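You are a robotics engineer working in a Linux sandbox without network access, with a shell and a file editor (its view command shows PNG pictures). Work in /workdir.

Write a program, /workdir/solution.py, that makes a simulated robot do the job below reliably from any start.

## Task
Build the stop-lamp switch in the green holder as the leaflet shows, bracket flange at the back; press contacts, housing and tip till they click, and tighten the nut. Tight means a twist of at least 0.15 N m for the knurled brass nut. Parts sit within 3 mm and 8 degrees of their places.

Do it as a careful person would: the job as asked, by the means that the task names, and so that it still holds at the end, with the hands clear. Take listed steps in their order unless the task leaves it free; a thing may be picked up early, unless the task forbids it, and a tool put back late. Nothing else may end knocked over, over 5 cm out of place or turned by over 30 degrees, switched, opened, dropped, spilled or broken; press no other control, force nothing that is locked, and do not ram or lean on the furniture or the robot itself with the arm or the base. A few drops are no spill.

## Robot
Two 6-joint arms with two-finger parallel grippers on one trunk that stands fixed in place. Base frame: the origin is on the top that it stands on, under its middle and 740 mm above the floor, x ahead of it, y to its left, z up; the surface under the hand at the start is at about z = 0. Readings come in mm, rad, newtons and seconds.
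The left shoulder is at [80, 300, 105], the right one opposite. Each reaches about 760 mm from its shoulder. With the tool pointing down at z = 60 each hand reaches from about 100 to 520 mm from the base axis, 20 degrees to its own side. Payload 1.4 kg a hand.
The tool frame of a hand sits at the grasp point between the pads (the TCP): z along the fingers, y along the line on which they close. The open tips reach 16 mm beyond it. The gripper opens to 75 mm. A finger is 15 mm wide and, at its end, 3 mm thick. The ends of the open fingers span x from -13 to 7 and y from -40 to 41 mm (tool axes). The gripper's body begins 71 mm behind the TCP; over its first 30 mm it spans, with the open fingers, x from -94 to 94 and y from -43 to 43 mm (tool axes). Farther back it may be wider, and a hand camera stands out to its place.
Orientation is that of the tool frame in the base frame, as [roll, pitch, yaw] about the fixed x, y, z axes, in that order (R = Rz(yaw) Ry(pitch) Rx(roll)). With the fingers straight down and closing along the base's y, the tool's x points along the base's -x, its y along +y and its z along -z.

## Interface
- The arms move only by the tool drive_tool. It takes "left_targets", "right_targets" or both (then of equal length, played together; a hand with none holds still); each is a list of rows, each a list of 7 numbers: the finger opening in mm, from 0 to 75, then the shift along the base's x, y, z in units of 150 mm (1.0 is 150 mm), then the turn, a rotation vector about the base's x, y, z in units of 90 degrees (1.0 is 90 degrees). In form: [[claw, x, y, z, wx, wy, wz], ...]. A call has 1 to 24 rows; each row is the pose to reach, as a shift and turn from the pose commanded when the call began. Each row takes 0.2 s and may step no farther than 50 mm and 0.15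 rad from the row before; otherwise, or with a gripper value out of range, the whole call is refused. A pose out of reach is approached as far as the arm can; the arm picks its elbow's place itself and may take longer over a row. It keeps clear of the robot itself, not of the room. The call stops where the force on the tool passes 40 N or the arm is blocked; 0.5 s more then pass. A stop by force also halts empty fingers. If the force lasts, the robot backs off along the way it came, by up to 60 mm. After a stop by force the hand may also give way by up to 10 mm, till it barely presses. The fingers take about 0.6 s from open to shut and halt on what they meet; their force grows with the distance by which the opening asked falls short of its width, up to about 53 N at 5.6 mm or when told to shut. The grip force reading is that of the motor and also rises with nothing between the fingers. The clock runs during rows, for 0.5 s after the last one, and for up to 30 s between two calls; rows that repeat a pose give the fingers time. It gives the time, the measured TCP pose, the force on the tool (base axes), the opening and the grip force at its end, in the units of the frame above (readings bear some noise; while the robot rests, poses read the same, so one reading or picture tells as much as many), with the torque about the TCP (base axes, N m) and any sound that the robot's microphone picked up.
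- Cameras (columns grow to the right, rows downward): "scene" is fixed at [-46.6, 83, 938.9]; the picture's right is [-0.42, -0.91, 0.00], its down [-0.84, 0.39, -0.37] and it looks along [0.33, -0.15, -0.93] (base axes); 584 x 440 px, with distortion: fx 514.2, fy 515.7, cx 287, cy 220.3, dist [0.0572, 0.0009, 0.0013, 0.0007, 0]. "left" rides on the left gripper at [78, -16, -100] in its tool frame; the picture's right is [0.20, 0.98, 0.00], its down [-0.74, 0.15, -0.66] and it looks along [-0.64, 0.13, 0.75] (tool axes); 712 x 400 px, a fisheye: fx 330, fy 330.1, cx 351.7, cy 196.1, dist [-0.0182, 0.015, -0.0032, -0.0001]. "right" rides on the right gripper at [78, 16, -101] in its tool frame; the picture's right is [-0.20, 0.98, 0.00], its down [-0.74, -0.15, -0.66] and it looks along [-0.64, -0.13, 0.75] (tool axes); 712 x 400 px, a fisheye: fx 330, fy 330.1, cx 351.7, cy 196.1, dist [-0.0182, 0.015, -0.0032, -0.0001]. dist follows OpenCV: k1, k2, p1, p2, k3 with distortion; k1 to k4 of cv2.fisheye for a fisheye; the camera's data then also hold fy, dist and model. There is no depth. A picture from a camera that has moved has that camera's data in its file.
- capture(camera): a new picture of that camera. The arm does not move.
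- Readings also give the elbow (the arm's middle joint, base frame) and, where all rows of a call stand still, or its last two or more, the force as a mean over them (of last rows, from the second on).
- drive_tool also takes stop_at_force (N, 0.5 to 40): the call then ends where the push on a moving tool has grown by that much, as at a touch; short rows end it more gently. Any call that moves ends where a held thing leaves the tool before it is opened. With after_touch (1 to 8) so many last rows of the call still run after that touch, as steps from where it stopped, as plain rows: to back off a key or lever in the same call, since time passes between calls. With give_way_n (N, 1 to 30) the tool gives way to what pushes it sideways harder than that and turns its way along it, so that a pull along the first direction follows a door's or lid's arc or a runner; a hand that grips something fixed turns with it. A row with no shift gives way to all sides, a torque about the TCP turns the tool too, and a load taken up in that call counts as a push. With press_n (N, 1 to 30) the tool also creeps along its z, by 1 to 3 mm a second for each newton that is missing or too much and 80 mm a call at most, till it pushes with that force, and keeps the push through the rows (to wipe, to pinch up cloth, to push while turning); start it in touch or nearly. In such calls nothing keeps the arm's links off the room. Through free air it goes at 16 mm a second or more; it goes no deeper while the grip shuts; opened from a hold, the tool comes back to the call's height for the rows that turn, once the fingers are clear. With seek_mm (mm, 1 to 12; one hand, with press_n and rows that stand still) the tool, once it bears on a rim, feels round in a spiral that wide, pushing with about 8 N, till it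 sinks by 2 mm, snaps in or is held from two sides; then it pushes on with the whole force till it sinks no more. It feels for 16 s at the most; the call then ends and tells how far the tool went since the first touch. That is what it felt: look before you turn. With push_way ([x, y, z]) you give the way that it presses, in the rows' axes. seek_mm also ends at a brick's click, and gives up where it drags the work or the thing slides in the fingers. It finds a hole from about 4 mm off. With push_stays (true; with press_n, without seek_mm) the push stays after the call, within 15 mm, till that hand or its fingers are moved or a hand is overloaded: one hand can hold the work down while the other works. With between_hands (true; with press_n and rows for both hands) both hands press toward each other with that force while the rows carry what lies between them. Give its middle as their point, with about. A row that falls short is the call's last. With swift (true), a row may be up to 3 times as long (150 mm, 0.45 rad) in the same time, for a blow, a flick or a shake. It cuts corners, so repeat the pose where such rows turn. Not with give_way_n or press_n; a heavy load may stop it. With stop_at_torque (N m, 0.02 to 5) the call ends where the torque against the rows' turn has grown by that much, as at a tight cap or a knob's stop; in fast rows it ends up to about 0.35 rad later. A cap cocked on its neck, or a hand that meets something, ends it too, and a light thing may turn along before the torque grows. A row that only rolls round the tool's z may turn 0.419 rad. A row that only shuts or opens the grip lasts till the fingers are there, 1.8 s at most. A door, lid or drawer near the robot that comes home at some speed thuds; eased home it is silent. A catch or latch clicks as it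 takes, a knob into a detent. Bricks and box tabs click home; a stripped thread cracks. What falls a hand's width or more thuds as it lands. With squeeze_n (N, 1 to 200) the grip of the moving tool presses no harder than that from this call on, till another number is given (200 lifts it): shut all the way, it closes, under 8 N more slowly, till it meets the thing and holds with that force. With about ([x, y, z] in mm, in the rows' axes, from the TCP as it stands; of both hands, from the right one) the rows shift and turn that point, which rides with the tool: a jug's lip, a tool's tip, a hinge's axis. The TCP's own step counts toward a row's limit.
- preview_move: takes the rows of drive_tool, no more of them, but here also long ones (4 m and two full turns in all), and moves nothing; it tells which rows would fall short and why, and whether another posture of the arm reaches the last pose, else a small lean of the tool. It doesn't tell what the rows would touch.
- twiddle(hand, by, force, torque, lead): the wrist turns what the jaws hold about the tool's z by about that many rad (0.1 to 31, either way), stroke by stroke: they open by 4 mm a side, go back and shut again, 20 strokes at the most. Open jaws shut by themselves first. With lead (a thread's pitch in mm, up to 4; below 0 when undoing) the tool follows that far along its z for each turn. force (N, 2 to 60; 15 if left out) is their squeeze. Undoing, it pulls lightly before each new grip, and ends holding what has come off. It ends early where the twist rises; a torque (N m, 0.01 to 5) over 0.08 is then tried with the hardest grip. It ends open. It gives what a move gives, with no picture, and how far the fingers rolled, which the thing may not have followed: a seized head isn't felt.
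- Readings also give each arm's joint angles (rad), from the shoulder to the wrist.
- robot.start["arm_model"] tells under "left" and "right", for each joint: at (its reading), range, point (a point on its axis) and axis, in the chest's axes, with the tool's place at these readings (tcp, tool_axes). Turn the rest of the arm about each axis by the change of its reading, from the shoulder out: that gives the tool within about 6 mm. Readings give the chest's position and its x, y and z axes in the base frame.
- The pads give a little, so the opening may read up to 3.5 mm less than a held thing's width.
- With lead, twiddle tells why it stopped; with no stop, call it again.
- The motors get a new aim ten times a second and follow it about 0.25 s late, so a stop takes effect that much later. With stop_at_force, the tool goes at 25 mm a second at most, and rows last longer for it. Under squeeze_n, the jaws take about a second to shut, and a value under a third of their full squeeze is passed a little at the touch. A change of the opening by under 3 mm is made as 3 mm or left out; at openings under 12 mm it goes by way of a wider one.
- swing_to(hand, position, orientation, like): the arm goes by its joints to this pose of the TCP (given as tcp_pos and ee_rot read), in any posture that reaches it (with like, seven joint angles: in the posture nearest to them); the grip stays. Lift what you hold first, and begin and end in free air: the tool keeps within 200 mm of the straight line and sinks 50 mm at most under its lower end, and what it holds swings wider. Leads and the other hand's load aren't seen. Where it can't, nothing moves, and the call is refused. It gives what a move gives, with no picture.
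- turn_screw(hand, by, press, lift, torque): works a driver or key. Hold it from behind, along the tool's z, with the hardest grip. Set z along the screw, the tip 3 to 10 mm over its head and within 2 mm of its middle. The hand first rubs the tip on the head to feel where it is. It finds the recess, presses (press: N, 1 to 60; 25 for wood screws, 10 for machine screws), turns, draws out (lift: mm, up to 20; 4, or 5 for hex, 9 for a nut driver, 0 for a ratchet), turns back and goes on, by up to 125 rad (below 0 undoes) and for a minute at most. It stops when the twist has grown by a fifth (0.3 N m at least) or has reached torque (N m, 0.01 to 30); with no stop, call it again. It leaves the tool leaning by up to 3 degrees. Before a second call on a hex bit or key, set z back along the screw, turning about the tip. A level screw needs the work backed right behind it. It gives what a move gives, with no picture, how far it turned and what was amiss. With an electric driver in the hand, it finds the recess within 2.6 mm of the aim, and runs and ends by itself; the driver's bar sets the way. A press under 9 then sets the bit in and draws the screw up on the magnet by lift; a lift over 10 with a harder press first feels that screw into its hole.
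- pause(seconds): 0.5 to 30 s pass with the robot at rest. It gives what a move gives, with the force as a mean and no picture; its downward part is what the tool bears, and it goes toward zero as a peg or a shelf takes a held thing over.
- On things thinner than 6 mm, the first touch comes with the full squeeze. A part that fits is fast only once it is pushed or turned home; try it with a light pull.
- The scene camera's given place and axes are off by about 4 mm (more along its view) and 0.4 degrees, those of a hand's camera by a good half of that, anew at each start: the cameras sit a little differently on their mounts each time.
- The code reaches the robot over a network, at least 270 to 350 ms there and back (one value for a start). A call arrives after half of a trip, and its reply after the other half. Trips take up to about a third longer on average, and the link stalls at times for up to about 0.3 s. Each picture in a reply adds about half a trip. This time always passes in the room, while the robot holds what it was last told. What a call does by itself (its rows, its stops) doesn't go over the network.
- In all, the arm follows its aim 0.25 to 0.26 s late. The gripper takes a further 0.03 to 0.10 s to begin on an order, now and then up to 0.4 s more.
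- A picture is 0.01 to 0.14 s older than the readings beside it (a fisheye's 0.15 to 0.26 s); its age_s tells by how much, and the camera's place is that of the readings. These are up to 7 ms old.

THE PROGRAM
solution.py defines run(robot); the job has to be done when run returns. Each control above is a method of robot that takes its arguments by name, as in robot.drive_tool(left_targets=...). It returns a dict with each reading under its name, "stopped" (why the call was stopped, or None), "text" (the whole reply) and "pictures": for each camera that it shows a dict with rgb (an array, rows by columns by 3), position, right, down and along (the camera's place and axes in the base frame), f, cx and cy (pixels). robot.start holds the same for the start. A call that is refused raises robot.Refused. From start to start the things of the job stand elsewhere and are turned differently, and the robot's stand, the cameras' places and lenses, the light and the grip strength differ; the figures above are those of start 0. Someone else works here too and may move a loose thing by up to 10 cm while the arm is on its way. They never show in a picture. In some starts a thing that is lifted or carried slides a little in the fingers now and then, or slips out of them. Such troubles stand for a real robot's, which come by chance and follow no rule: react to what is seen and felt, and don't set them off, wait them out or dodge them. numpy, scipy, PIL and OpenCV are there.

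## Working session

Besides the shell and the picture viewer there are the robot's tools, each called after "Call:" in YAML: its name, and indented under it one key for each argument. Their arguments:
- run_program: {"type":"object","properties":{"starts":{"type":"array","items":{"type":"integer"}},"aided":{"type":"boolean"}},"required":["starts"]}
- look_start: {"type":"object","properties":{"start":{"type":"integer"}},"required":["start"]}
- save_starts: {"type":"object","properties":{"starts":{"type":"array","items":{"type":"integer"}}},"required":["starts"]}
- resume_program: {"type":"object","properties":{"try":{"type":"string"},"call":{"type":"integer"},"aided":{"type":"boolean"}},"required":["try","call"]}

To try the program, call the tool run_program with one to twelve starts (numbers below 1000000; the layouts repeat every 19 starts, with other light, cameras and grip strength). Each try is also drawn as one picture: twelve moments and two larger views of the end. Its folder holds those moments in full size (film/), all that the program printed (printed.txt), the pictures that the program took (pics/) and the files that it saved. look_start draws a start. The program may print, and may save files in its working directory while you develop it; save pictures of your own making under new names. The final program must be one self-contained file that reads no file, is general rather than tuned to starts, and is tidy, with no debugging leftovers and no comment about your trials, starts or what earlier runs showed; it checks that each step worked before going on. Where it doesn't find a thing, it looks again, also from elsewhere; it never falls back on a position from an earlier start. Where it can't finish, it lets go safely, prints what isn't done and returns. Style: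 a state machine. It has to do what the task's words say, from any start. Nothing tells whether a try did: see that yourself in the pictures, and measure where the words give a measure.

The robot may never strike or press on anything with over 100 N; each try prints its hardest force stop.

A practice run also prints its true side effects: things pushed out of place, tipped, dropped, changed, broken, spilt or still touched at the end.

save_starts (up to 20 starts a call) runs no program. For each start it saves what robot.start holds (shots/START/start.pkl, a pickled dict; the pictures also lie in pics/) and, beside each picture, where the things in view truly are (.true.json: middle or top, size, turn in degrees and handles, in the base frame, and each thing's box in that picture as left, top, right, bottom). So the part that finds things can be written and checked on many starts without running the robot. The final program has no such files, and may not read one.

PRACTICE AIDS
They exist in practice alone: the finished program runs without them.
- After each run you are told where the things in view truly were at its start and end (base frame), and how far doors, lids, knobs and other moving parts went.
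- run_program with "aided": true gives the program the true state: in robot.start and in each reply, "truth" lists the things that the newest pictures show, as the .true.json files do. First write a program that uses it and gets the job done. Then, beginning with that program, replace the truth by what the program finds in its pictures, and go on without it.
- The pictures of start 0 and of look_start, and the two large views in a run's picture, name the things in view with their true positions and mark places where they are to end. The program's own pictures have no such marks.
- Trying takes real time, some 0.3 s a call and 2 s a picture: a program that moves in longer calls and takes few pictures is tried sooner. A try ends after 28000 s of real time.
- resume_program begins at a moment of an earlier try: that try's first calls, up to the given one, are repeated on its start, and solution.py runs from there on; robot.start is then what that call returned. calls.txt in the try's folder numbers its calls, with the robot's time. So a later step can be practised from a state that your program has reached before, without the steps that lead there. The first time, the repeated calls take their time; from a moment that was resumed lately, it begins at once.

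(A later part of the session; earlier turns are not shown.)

```bash
cd /workdir && wc -l src/* && cat build.sh && cat exp/cfg.py && cat exp/devtail.py
```

```text
   226 src/a_geometry.py
   379 src/b_vision.py
   218 src/c_models.py
   318 src/d_arm.py
   251 src/e_bench.py
   223 src/f_find.py
   200 src/g_plan.py
    57 src/h_setup.py
   407 src/i_job.py
  2279 total
#!/bin/bash
# build.sh [exp file]: concatenates src into solution.py, plus an optional development tail
cd /workdir; cat src/*.py "$@" > solution.py; python3 -m py_compile solution.py && rm -rf __pycache__/solution*
resume = "/workdir/runs/012_start0/ck/0202_spring_next_part.pkl"
stop = lambda name, state: name == "bracket"


# ---- development tail (not part of the final program)
import pickle, os, sys, time, io, traceback
np.set_printoptions(precision=2, suppress=True, linewidth=200)
_log = None
class Dev: moves = []; calls = 0; n = 0; state = ""; job = None; stop = None; ck = 0; snaps = True; truth = None
def note(*a):
    global _log
    if _log is None: _log = open(Dev.logname if hasattr(Dev, "logname") else "log.txt", "a")
    if Dev.moves: m, Dev.moves = Dev.moves, []; note("moves", " ".join(m))
    _log.write(f"[{Dev.calls}] " + " ".join(str(x) for x in a) + "\n"); _log.flush()
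def moved(place, part, force):
    Dev.moves.append("%.0f:%.1f,%.1f,%.1f" % (place[2, 3], *(part[:3, 3] - place[:3, 3])) + ("(%.0fN)" % force[2] if abs(force[2]) > 3 else ""))
def show(g): return "(" + " ".join("%.1f" % v for v in g[:3]) + " | " + " ".join("%.1f" % v for v in g[3:] / DEG) + ")"
def show_pose(bench, p):
    q = inverse(bench.holder) @ p
    return "<%.1f %.1f %.1f t%.0f y%.0f>" % (*q[:3, 3], np.arccos(np.clip(q[2, 2], -1, 1)) / DEG, heading(q[:3, 0]) / DEG)
def show_hold(bench, h):
    t = h.tool
    return "{%s %s c%.1f lean%.0f cl%.0f w%.0f o%.0f d%.1f tip%s}" % (h.arm.side, show_pose(bench, h.place), h.cost, np.arccos(min(1, -t[2, 2])) / DEG, heading(t[:3, 1]) / DEG, h.grip.width, h.opening, h.drop, carry(h.grip.pose, TIP * Z).round(1))
def overlay(view, things, centre, half, size=300, others=()):
    sc = size / (2 * half); c = view.project(centre); x0, y0 = c - half
    M = np.array([[sc, 0, -x0 * sc], [0, sc, -y0 * sc]])
    o = cv2.warpAffine(view.rgb[..., ::-1], M, (size, size), flags=cv2.INTER_CUBIC); raw = o.copy()
    for s, t in things:
        p, _ = view.seen_edges(s, t, others)
        for u in view.project(carry(t, p)) @ M[:, :2].T + M[:, 2]: cv2.circle(o, (int(u[0] * 8), int(u[1] * 8)), 7, (0, 0, 255), -1, cv2.LINE_AA, 3)
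    return np.vstack([raw, o])
def view_data(v):
    return dict(rgb=v.rgb, f=v.focal[0], fy=v.focal[1], cx=v.middle[0], cy=v.middle[1], dist=v.dist, model="fisheye" if v.fisheye else "x",
                position=v.pose[:3, 3], right=v.pose[:3, 0], down=v.pose[:3, 1], along=v.pose[:3, 2])
def snap(job, views, things):
    if not Dev.snaps: return
    os.makedirs("snap", exist_ok=True); shape, place = things[0]
    c = carry(place, np.vstack(shape.corners)); mid = (c.min(0) + c.max(0)) / 2; r = max(14, 0.75 * norm(np.ptp(c, axis=0)))
    others = [t for t in job.bench.near(mid, 90) if t[0] is not shape or norm(t[1][:3, 3] - place[:3, 3]) > 8]
    name = "snap/%04d_%s_%s" % (Dev.calls, job.step.name.replace(" ", ""), Dev.state)
    cv2.imwrite(name + ".jpg", np.hstack([overlay(v, things, mid, r * v.scale_at(mid), others=others) for v in views]), [1, 90])
    dump(dict(views=views, things=dict(job.bench.things), part=things[0], held=dict(job.bench.held)), name + ".pkl")
def _registry():
    g = globals(); reg = {}
    for k, v in list(g.items()):
        if isinstance(v, Shape) or (isinstance(v, type) and v.__module__ == Shape.__module__): reg[k] = v
    for k, K in KINDS.items():
        reg["kind " + k] = K; reg.setdefault("shape " + k, K.shape)
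    for s in STEPS: reg["step " + s.name] = s
    return reg
class _P(pickle.Pickler):
    def __init__(s, f, arms=True): super().__init__(f); s.ids = {id(v): k for k, v in reversed(_registry().items())}; s.arms = arms
    def persistent_id(s, o):
        if isinstance(o, Proxy): return "robot"
        if isinstance(o, Arm) and not s.arms: return "none"
        if isinstance(o, View): return ("view", view_data(o), {k: v for k, v in o.__dict__.items() if k not in ("tints", "rgb", "blind")})
        return s.ids.get(id(o))
class _U(pickle.Unpickler):
    def persistent_load(s, k):
        if k == "robot": return s.robot
        if k == "none": return None
        if isinstance(k, tuple):
            v = View(k[1]); v.__dict__.update(k[2]); return v
        return s.reg[k]
def dump(o, path, arms=False):
    with open(path, "wb") as f: _P(f, arms).dump(o)
def load(path, robot=None):
    u = _U(open(path, "rb")); u.robot = robot; u.reg = _registry(); return u.load()
def trace(arm, batch):
    with open("trace.pkl", "ab") as f: pickle.dump(dict(call=Dev.calls, side=arm.side, state=Dev.state, before=arm.command, batch=np.array(batch), read=arm.read, way=arm.way, reply={k: v for k, v in arm.reply.items() if k != "pictures"}), f)
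class Done(BaseException): pass
def checkpoint(job, state):
    Dev.state = state.__name__; Dev.job = job
    name = job.todo[0].name.replace(" ", "") if job.todo else "end"
    if Dev.state in ("find", "insert", "recover", "finish", "survey", "put_down", "tighten"): note("==", Dev.state, name, "t=%.0f cpu=%.0f" % (job.bench.right.reply["t"], time.process_time()))
    if Dev.snaps:
        os.makedirs("ck", exist_ok=True)
        dump(dict(job=job, state=Dev.state, calls=Dev.calls), "ck/%04d_%s_%s.pkl" % (Dev.calls, name, Dev.state), True)
    if Dev.stop and Dev.stop(name, Dev.state): raise Done()
class Proxy:
    def __init__(s, robot): s.r, s.start, s.Refused = robot, robot.start, robot.Refused
    def __getattr__(s, k):
        f = getattr(s.r, k)
        def call(**kw):
            Dev.calls += 1
            r = f(**kw)
            if r.get("stopped"): note("STOPPED", k, r["stopped"])
            extra = {a: b for a, b in r.items() if not a.startswith(("left_", "right_", "chest", "right joints", "left joints")) and a not in ("t", "text", "pictures", "stopped", "truth", "taken")}
            if extra: note("EXTRA", k, extra)
            return r
        return call
def run(robot):
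    cfg = {}
    exec(open("/workdir/exp/cfg.py").read(), globals(), cfg)
    Dev.stop = cfg.get("stop"); p = Proxy(robot)
    try:
        if "arm_model" not in robot.start or robot.start["t"] > 0:
            d = load(cfg["resume"], p); job = d["job"]; Dev.calls = d["calls"]
            if "hook" in cfg: cfg["hook"](job)
            for a in (job.bench.right, job.bench.left): a.__dict__.setdefault("sounds", "")
            job.run(getattr(job, cfg.get("state") or d["state"]))
        else:
            Job(p).run()
    except Done: pass
    except Exception:
        note(traceback.format_exc()); print(traceback.format_exc()[-900:])
```

```bash
cd /workdir && cat src/i_job.py
```

```text
# ---------------------------------------------------------------------------- the leaflet

class Step:
    """One part of the leaflet: its seat on its host and the gates that it passes on the way there.

    A gate is a height on the part's axis and a point of another thing that it has to meet.
    """

    def __init__(self, name, kind, host, seat, gates, drop=0.0, push=0.0, squeeze=40):
        self.name, self.kind, self.host, self.seat, self.gates = name, KINDS[kind], host, seat, gates
        self.drop, self.push, self.squeeze = drop, push, squeeze


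PLUNGER_TOP, NECK_TOP = ("plunger", (0, 0, 41)), ("housing", (0, 0, 51))
STEPS = [
    Step("base", "base", "holder", (0, 0, 11), [(0, "holder", (0, 0, 23))]),
    Step("right contact", "contact", "base", (0, -9, 4.2), [(0, "base", (0, -9, 18.2))], push=28, squeeze=50),
    Step("left contact", "contact", "base", (0, 9, 4.2), [(0, "base", (0, 9, 18.2))], push=28, squeeze=50),
    Step("spring", "spring", "base", (0, 0, 18.2), [(0, "base", (0, 0, 28))], drop=4.5),
    Step("slider", "slider", "spring", (0, 0, 7), [(0, "spring", (0, 0, 13.9))], drop=1.5),
    Step("plunger", "plunger", "slider", (0, 0, 9.4), [(0, "slider", (0, 0, 15.9))]),
    Step("housing", "housing", "base", (0, 0, 14), [(0, *PLUNGER_TOP), (33, *PLUNGER_TOP), (0, "base", (0, 0, 18.2))],
         push=28, squeeze=50),
    Step("bracket", "bracket", "housing", (0, 0, 34.9), [(0, *PLUNGER_TOP), (0, *NECK_TOP)], drop=1.5),
    Step("washer", "washer", "housing", (0, 0, 36.9), [(0, *PLUNGER_TOP), (0, *NECK_TOP)], drop=6),
    Step("nut", "nut", "housing", (0, 0, 49.5), [(0, *PLUNGER_TOP), (0, *NECK_TOP)]),
    Step("tip", "tip", "plunger", (0, 0, 34), [(0, *PLUNGER_TOP)], push=28, squeeze=40)]
SEARCH_ORDER = ["housing", "tip", "base", "right contact", "left contact", "slider", "bracket", "nut",
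                "plunger", "spring", "washer"]


# ---------------------------------------------------------------------------- the job

class Job:
    """The state machine. Each state is a method that returns the next state."""

    MOST_TRIES = 8

    def __init__(self, robot):
        self.bench = Bench(robot)
        self.todo, self.done = list(STEPS), []
        self.tries = 0
        self.hold = self.goal = None
        self.watching = False

    def run(self, state=None):
        state = state or self.set_up
        while state is not None:
            checkpoint(self, state)  # dev
            try:
                state = state()
            except (Stopped, Trouble) as trouble:
                print(f"{self.step.name}: {trouble}")
                state = self.recover

    @property
    def step(self):
        return self.todo[0]

    # ------------------------------------------------------------------------ states

    def set_up(self):
        bench = self.bench
        fit_mounts(bench)
        above = bench.look_from_above()
        bench.put("holder", HOLDER, holder_candidates(above)[0][1])
        self.map_floor([above, View(bench.robot.start["pictures"]["scene"])])
        self.views = []
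        for arm in (bench.left, bench.right):
            views = calibrate(bench, arm)
            if len(views) < 4:
                raise Trouble("the hand cameras don't find the holder")
            self.map_floor(views)
            self.views += views + sweep(bench, arm)
            if arm is bench.left:
                bench.go(arm, bench.parking(arm))
        return self.survey

    def survey(self):
        bench, views = self.bench, self.views
        self.map_floor(views)
        for name in ("rack", "stand"):
            place = locate_fixture(bench, views, name)
            if place is not None:
                bench.put(name, KINDS[name].shape, place)
        for step in sorted(STEPS, key=lambda step: SEARCH_ORDER.index(step.name)):
            place = locate(bench, views, step.kind, step.name)
            if place is not None:
                bench.put(step.name, step.kind.shape, place)
        self.map_floor([])
        self.views, bench.ceiling = [], 45
        return self.next_part

    def next_part(self):
        self.tries = 0
        return self.find if self.todo else self.finish

    def find(self):
        """Makes sure that the step's part has a known pose."""
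        bench, step = self.bench, self.step
        self.tries += 1
        if self.tries > self.MOST_TRIES:
            return self.finish
        if step.name not in bench.things:
            self.search()
        return self.plan

    def plan(self):
        """Chooses the hand, the grip and whether the part has to be put down on the way."""
        bench, step = self.bench, self.step
        source = Site(step.name, step.kind, bench.things[step.name][1], 26, taking=True)
        seat = self.seat_site()
        cost, holds = cheapest_move(bench, bench.right, source, [seat])
        for arm in (bench.right, bench.left):
            if cost > STOPOVER_COST + 3:
                other = cheapest_move(bench, arm, source, stopovers(bench, arm, seat), cost)
                cost, holds = min((cost, holds), other, key=lambda move: move[0])
        if holds is None:
            raise Trouble("no grip fits")
        self.hold, self.goal = holds
        note("plan", round(cost, 2), *[show_hold(bench, hold) for hold in holds])  # dev
        return self.take

    def take(self):
        bench, step, hold, arm = self.bench, self.step, self.hold, self.hold.arm
        arm.grip = hold.opening
        self.approach(arm, hold.tool, hold.site.lift)
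        top = carry(hold.place, step.kind.corners)[:, 2].max() - carry(hold.tool, FINGER_ENDS)[:, 2].min()
        for lift in (top + 5, 1, 0):
            place = self.sight(arm)
            if place is None:
                del bench.things[step.name]
                self.withdraw(arm)
                return self.find
            bench.put(step.name, step.kind.shape, place)
            tool = place @ hold.twin @ hold.grip.pose
            if norm(gap(tool, hold.tool) * [1, 1, 1, 25, 25, 25]) > 6:
                self.withdraw(arm)
                return self.find
            (arm.glide if lift else arm.settle)(shifted(tool, lift * Z))
            note("take", lift, show(gap(shifted(tool, lift * Z), arm.tool)))  # dev
        arm.set_grip(0, squeeze_n=step.squeeze)
        note("shut", arm.opening, hold.grip.width, arm.reply[arm.side + "_gripper_force"])  # dev
        seat = inverse(arm.tool) @ place @ hold.twin
        bench.held[arm.side] = (step.kind.shape, shifted(seat, -carry(seat, hold.grip.pose[:3, 3] + 12 * hold.grip.pose[:3, 2])[1] * Y))
        del bench.things[step.name]
        arm.glide(shifted(arm.tool, hold.site.lift * Z))
        if not self.weigh(arm, [bench.look(arm)]):
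            raise Trouble("it didn't come up with the fingers")
        return self.carry

    def carry(self):
        """Keeps to the plan if the hand has about the grip that was planned; else plans anew."""
        bench, arm = self.bench, self.hold.arm
        grip = Grip(inverse(bench.held[arm.side][1]), self.hold.grip.width)
        if grip.near(self.goal.grip):
            self.hold = self.goal
        else:
            seat = self.seat_site()
            sites = [seat if self.goal.site.final else self.goal.site]
            for _ in range(2):
                holds = cheapest(bench, [(site.onward, [ends]) for site in sites
                                         for ends in site.holds(arm, [grip]).values()])[1]
                if holds is not None:
                    break
                sites = stopovers(bench, arm, seat)
            else:
                raise Trouble("there is no way to set it down")
            self.hold = self.goal = holds[0]
        note("carry", show_hold(bench, self.hold))  # dev
        return self.align if self.hold.site.final else self.put_down

    def put_down(self):
        bench, hold, arm = self.bench, self.hold, self.hold.arm
        self.approach(arm, hold.tool, hold.site.lift)
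        self.weigh(arm, [bench.look(arm)])
        self.move_part(shifted(hold.place, 6 * Z))
        self.sink(hold.place, 4, hold.drop or -3, 1.2, 0.3)
        self.let_go(hold.place)
        return self.find

    def align(self):
        bench, step, hold = self.bench, self.step, self.hold
        self.approach(bench.right, hold.tool, hold.site.lift)
        busy = [bench.right.reach(shifted(hold.tool, lift * Z)) for lift in (hold.site.lift, 0)] + [bench.right.joints]
        path = way_to_watch(bench, step.kind.shape, shifted(hold.place, hold.site.lift * Z), busy)
        self.watching = path is not None
        if path:
            bench.left.travel(path)
        self.observe()
        self.move_part(shifted(self.gates()[0][1], 9 * Z), 0.9)
        return self.insert

    def insert(self):
        """Leads the part through its gates, with a new look and a new try where it stalls."""
        step, hold = self.step, self.hold
        index, stalls, hold.arm.sounds = 0, 0, ""
        while index < len(step.gates):
            rise, place = self.gates()[index]
            if self.rise() > rise + 2 or stalls:
                if self.rise() > rise + 6.5 and index:
                    self.sink(place, self.rise() - rise - 2.5, 4, 2.5)
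                self.move_part(shifted(place, 4 * Z))
                self.observe()
                rise, place = self.gates()[index]
            if self.sink(place, min(3, self.rise() - rise - 1), -min(4.5, rise - hold.drop), 1.1, 0.35):
                index, stalls = index + 1, 0
            else:
                stalls += 1
                note("stall", index, round(self.rise() - rise, 1))  # dev
                if stalls > 4:
                    raise Trouble("it jams at the entry")
        self.sink(self.seat() @ hold.twin, self.rise() - 2, hold.drop or -2.5, 1.8)
        note("sunk to", show(gap(self.part(), self.seat() @ hold.twin)))  # dev
        return self.press if step.push else self.release

    def press(self):
        step, arm = self.step, self.bench.right
        rest = arm.command
        for force in np.arange(4, step.push + 1, 4):
            command = rest + arm.load(-force * Z)
            arm.send([(arm.command + command) / 2, command, command, command])
            note("press", force, arm.force, show(gap(self.part(), self.seat() @ self.hold.twin)))  # dev
            if "snap" in arm.sounds:
                break
        arm.send([rest + share * (arm.command - rest) for share in (0.75, 0.5, 0.25, 0, 0)])
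        return self.release

    def release(self):
        self.let_go(self.seat())
        return self.check

    def check(self):
        bench, step = self.bench, self.step
        views = self.watch()
        seat = self.seat()
        fit = hunt(views, step.kind, seat, stiffness([1, 1, 2.5], self.spreads(0.05)), bench.near(seat[:3, 3], 60, (step.name,)))
        note("check", round(fit.agreement, 2), round(fit.colour, 2), fit.count, show(gap(fit.pose, seat)), show_pose(bench, fit.pose))  # dev
        snap(self, views, [(step.kind.shape, fit.pose)])  # dev
        bench.put(step.name, step.kind.shape, fit.pose)
        self.done.append(self.todo.pop(0).name)
        return self.next_part

    def recover(self):
        return self.finish

    def finish(self):
        return None

    # ------------------------------------------------------------------------ looking

    def map_floor(self, views):
        bench = self.bench
        for view in views:
            bench.floor.carve(view)
        for thing in bench.things.values():
            bench.floor.explain(*thing)
        bench.floor.update(bench.holder[0, 3] + 50)

    def search(self):
        bench, step = self.bench, self.step
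        views = []
        for arm in (bench.right, bench.left):
            arm.grip = 14.0
            views += sweep(bench, arm)
            place = locate(bench, views, step.kind, step.name, any_rest=True)
            if place is not None:
                bench.put(step.name, step.kind.shape, place)
                return
        raise Trouble("it is nowhere to be seen")

    def sight(self, arm):
        """The pose of the step's part in a new picture, if it still lies about where it lay."""
        bench, step = self.bench, self.step
        view, old = bench.look(arm), bench.things[step.name][1]
        register(bench, view)
        finder = Finder(bench, view, step.kind, step.name, carry(old, step.kind.centre), 5)
        score, place = finder.judge(finder.slide(old)[1])
        middle = carry(place, step.kind.centre)
        place = shifted(place, view.at_height(view.project(middle), carry(old, step.kind.centre)[2]) - middle)
        note("sight", round(score, 2), show(gap(place, old)))  # dev
        snap(self, [view], [(step.kind.shape, place)])  # dev
        return place if score > 0.45 else None

    def spreads(self, tilt):
        return [tilt, tilt, tilt if self.step.kind.fold else 0.002]

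    def weigh(self, arm, views):
        """Measures how the part sits in the fingers; False if it isn't there."""
        bench, step = self.bench, self.step
        tool, place = arm.tool, arm.tool @ bench.held[arm.side][1]
        pivot, others = carry(tool, (TIP - 3) * Z) - place[:3, 3], bench.near(place[:3, 3], 150)
        for slack in (0.7 * len(views), 3):
            firmness = stiffness([slack, 0.6, slack], [0.04, 0.05 * slack, 0.03], tool[:3, :3], pivot)
            fit = hunt(views, step.kind, place, firmness, others)
            note("weigh", len(views), round(fit.agreement, 2), round(fit.colour, 2), fit.count, show(gap(inverse(tool) @ fit.pose, inverse(tool) @ place)), arm.opening)  # dev
            if fit.agreement > 0.5:
                break
        snap(self, views, [(step.kind.shape, fit.pose)])  # dev
        bench.held[arm.side] = (step.kind.shape, inverse(tool) @ fit.pose)
        return fit.agreement > 0.35

    def watch(self):
        """Pictures of the holder from the right hand and, if it is there, from the left."""
        bench, views = self.bench, []
        for arm in (bench.right, bench.left)[:1 + self.watching]:
            view = bench.look(arm)
            if register(bench, view, ("holder",)) or arm is bench.right:
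                views.append(view)
        return views

    def observe(self):
        """Measures the held part and the parts that it has to meet."""
        bench, step = self.bench, self.step
        views = self.watch()
        for name in {step.host} | {gate[1] for gate in step.gates}:
            if name != "holder":
                shape, place = bench.things[name]
                others = bench.near(place[:3, 3], 90, (name,)) + bench.loads()
                fit = fit_thing(views, shape, place, stiffness([0.4, 0.4, 0.2], 0.01), others, NARROW)
                note("host", name, round(fit.agreement, 2), fit.count, show(gap(fit.pose, place)))  # dev
                bench.put(name, shape, fit.pose)
        if not self.weigh(bench.right, views):
            raise Trouble("it isn't between the fingers")

    # ------------------------------------------------------------------------ where the part belongs

    def seat(self):
        """The pose in which the step's part belongs, on its host as that stands."""
        things = self.bench.things
        frame = things["housing" if "housing" in self.done else "base" if self.done else "holder"][1]
        yaw = heading(self.bench.holder[:3, 0])
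        yaw += wrap(heading(frame[:3, 0]) - yaw, np.pi)
        return pose(self.point_of(self.step.host, self.step.seat), turn(Z * yaw))

    def point_of(self, name, point):
        return carry(self.bench.things[name][1], point)

    def gates(self):
        """For each gate, how far above the seat the part meets it, and the part's pose there."""
        seat, result = self.seat(), []
        for height, name, point in self.step.gates:
            place = pose(self.point_of(name, point) - height * Z, seat[:3, :3])
            result.append((place[2, 3] - seat[2, 3], place @ (self.hold.twin if self.hold else np.eye(4))))
        return result

    def seat_site(self):
        step, seat = self.step, self.seat()
        rise = self.point_of(*step.gates[0][1:])[2] - seat[2, 3]
        return Site(step.name, step.kind, seat, rise + 9, step.drop, final=True, lean_cost=3 if step.push else 1.5)

    # ------------------------------------------------------------------------ moving

    def part(self):
        arm = self.hold.arm
        return arm.tool @ self.bench.held[arm.side][1]

    def approach(self, arm, tool, lift):
        """Goes through free air to a posture well above a pose of the tool."""
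        bench, over = self.bench, arm.reach(shifted(tool, lift * Z))
        rise = max(14, bench.ceiling + 16 - carry(shifted(tool, lift * Z), FINGER_ENDS)[:, 2].min())
        goal = None if over is None else bench.raised(arm, over, rise)
        if goal is None or not bench.go(arm, goal):
            raise Trouble("the way there is blocked")

    def withdraw(self, arm, least=0):
        """Lifts the hand straight up, clear of what stands round it."""
        bench = self.bench
        ends = carry(arm.tool, FINGER_ENDS)
        tops = [carry(place, np.vstack(shape.corners))[:, 2].max()
                for shape, place in bench.near(ends.mean(axis=0), 25, ("mast",))]
        rise = max([bench.ceiling] + tops) + 12 - ends[:, 2].min()
        arm.glide(shifted(arm.tool, max(rise, least) * Z))

    def rise(self):
        """How far the held part is above its seat."""
        return self.part()[2, 3] - self.seat()[2, 3]

    def move_part(self, place, trust=0.6):
        arm = self.hold.arm
        arm.glide(place @ inverse(self.bench.held[arm.side][1]), trust)
        moved(place, self.part(), arm.force)  # dev

    def sink(self, place, first, last, stride, trust=0.0):
        """Lowers the part from one height above a pose to another; False where something holds it up.

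        Misses are made up for only while the part is still above the pose.
        """
        count = int(np.ceil(max(0, first - last) / stride))
        for height in np.linspace(last, first, count + 1)[::-1]:
            self.move_part(shifted(place, height * Z), trust * (height > 0.5))
            if self.part()[2, 3] - place[2, 3] - height > 1.4:
                return False
        return True

    def let_go(self, place):
        bench, arm = self.bench, self.hold.arm
        arm.set_grip(self.hold.opening)
        del bench.held[arm.side]
        bench.put(self.step.name, self.step.kind.shape, place)
        self.withdraw(arm, 15)


def run(robot):
    Job(robot).run()
```

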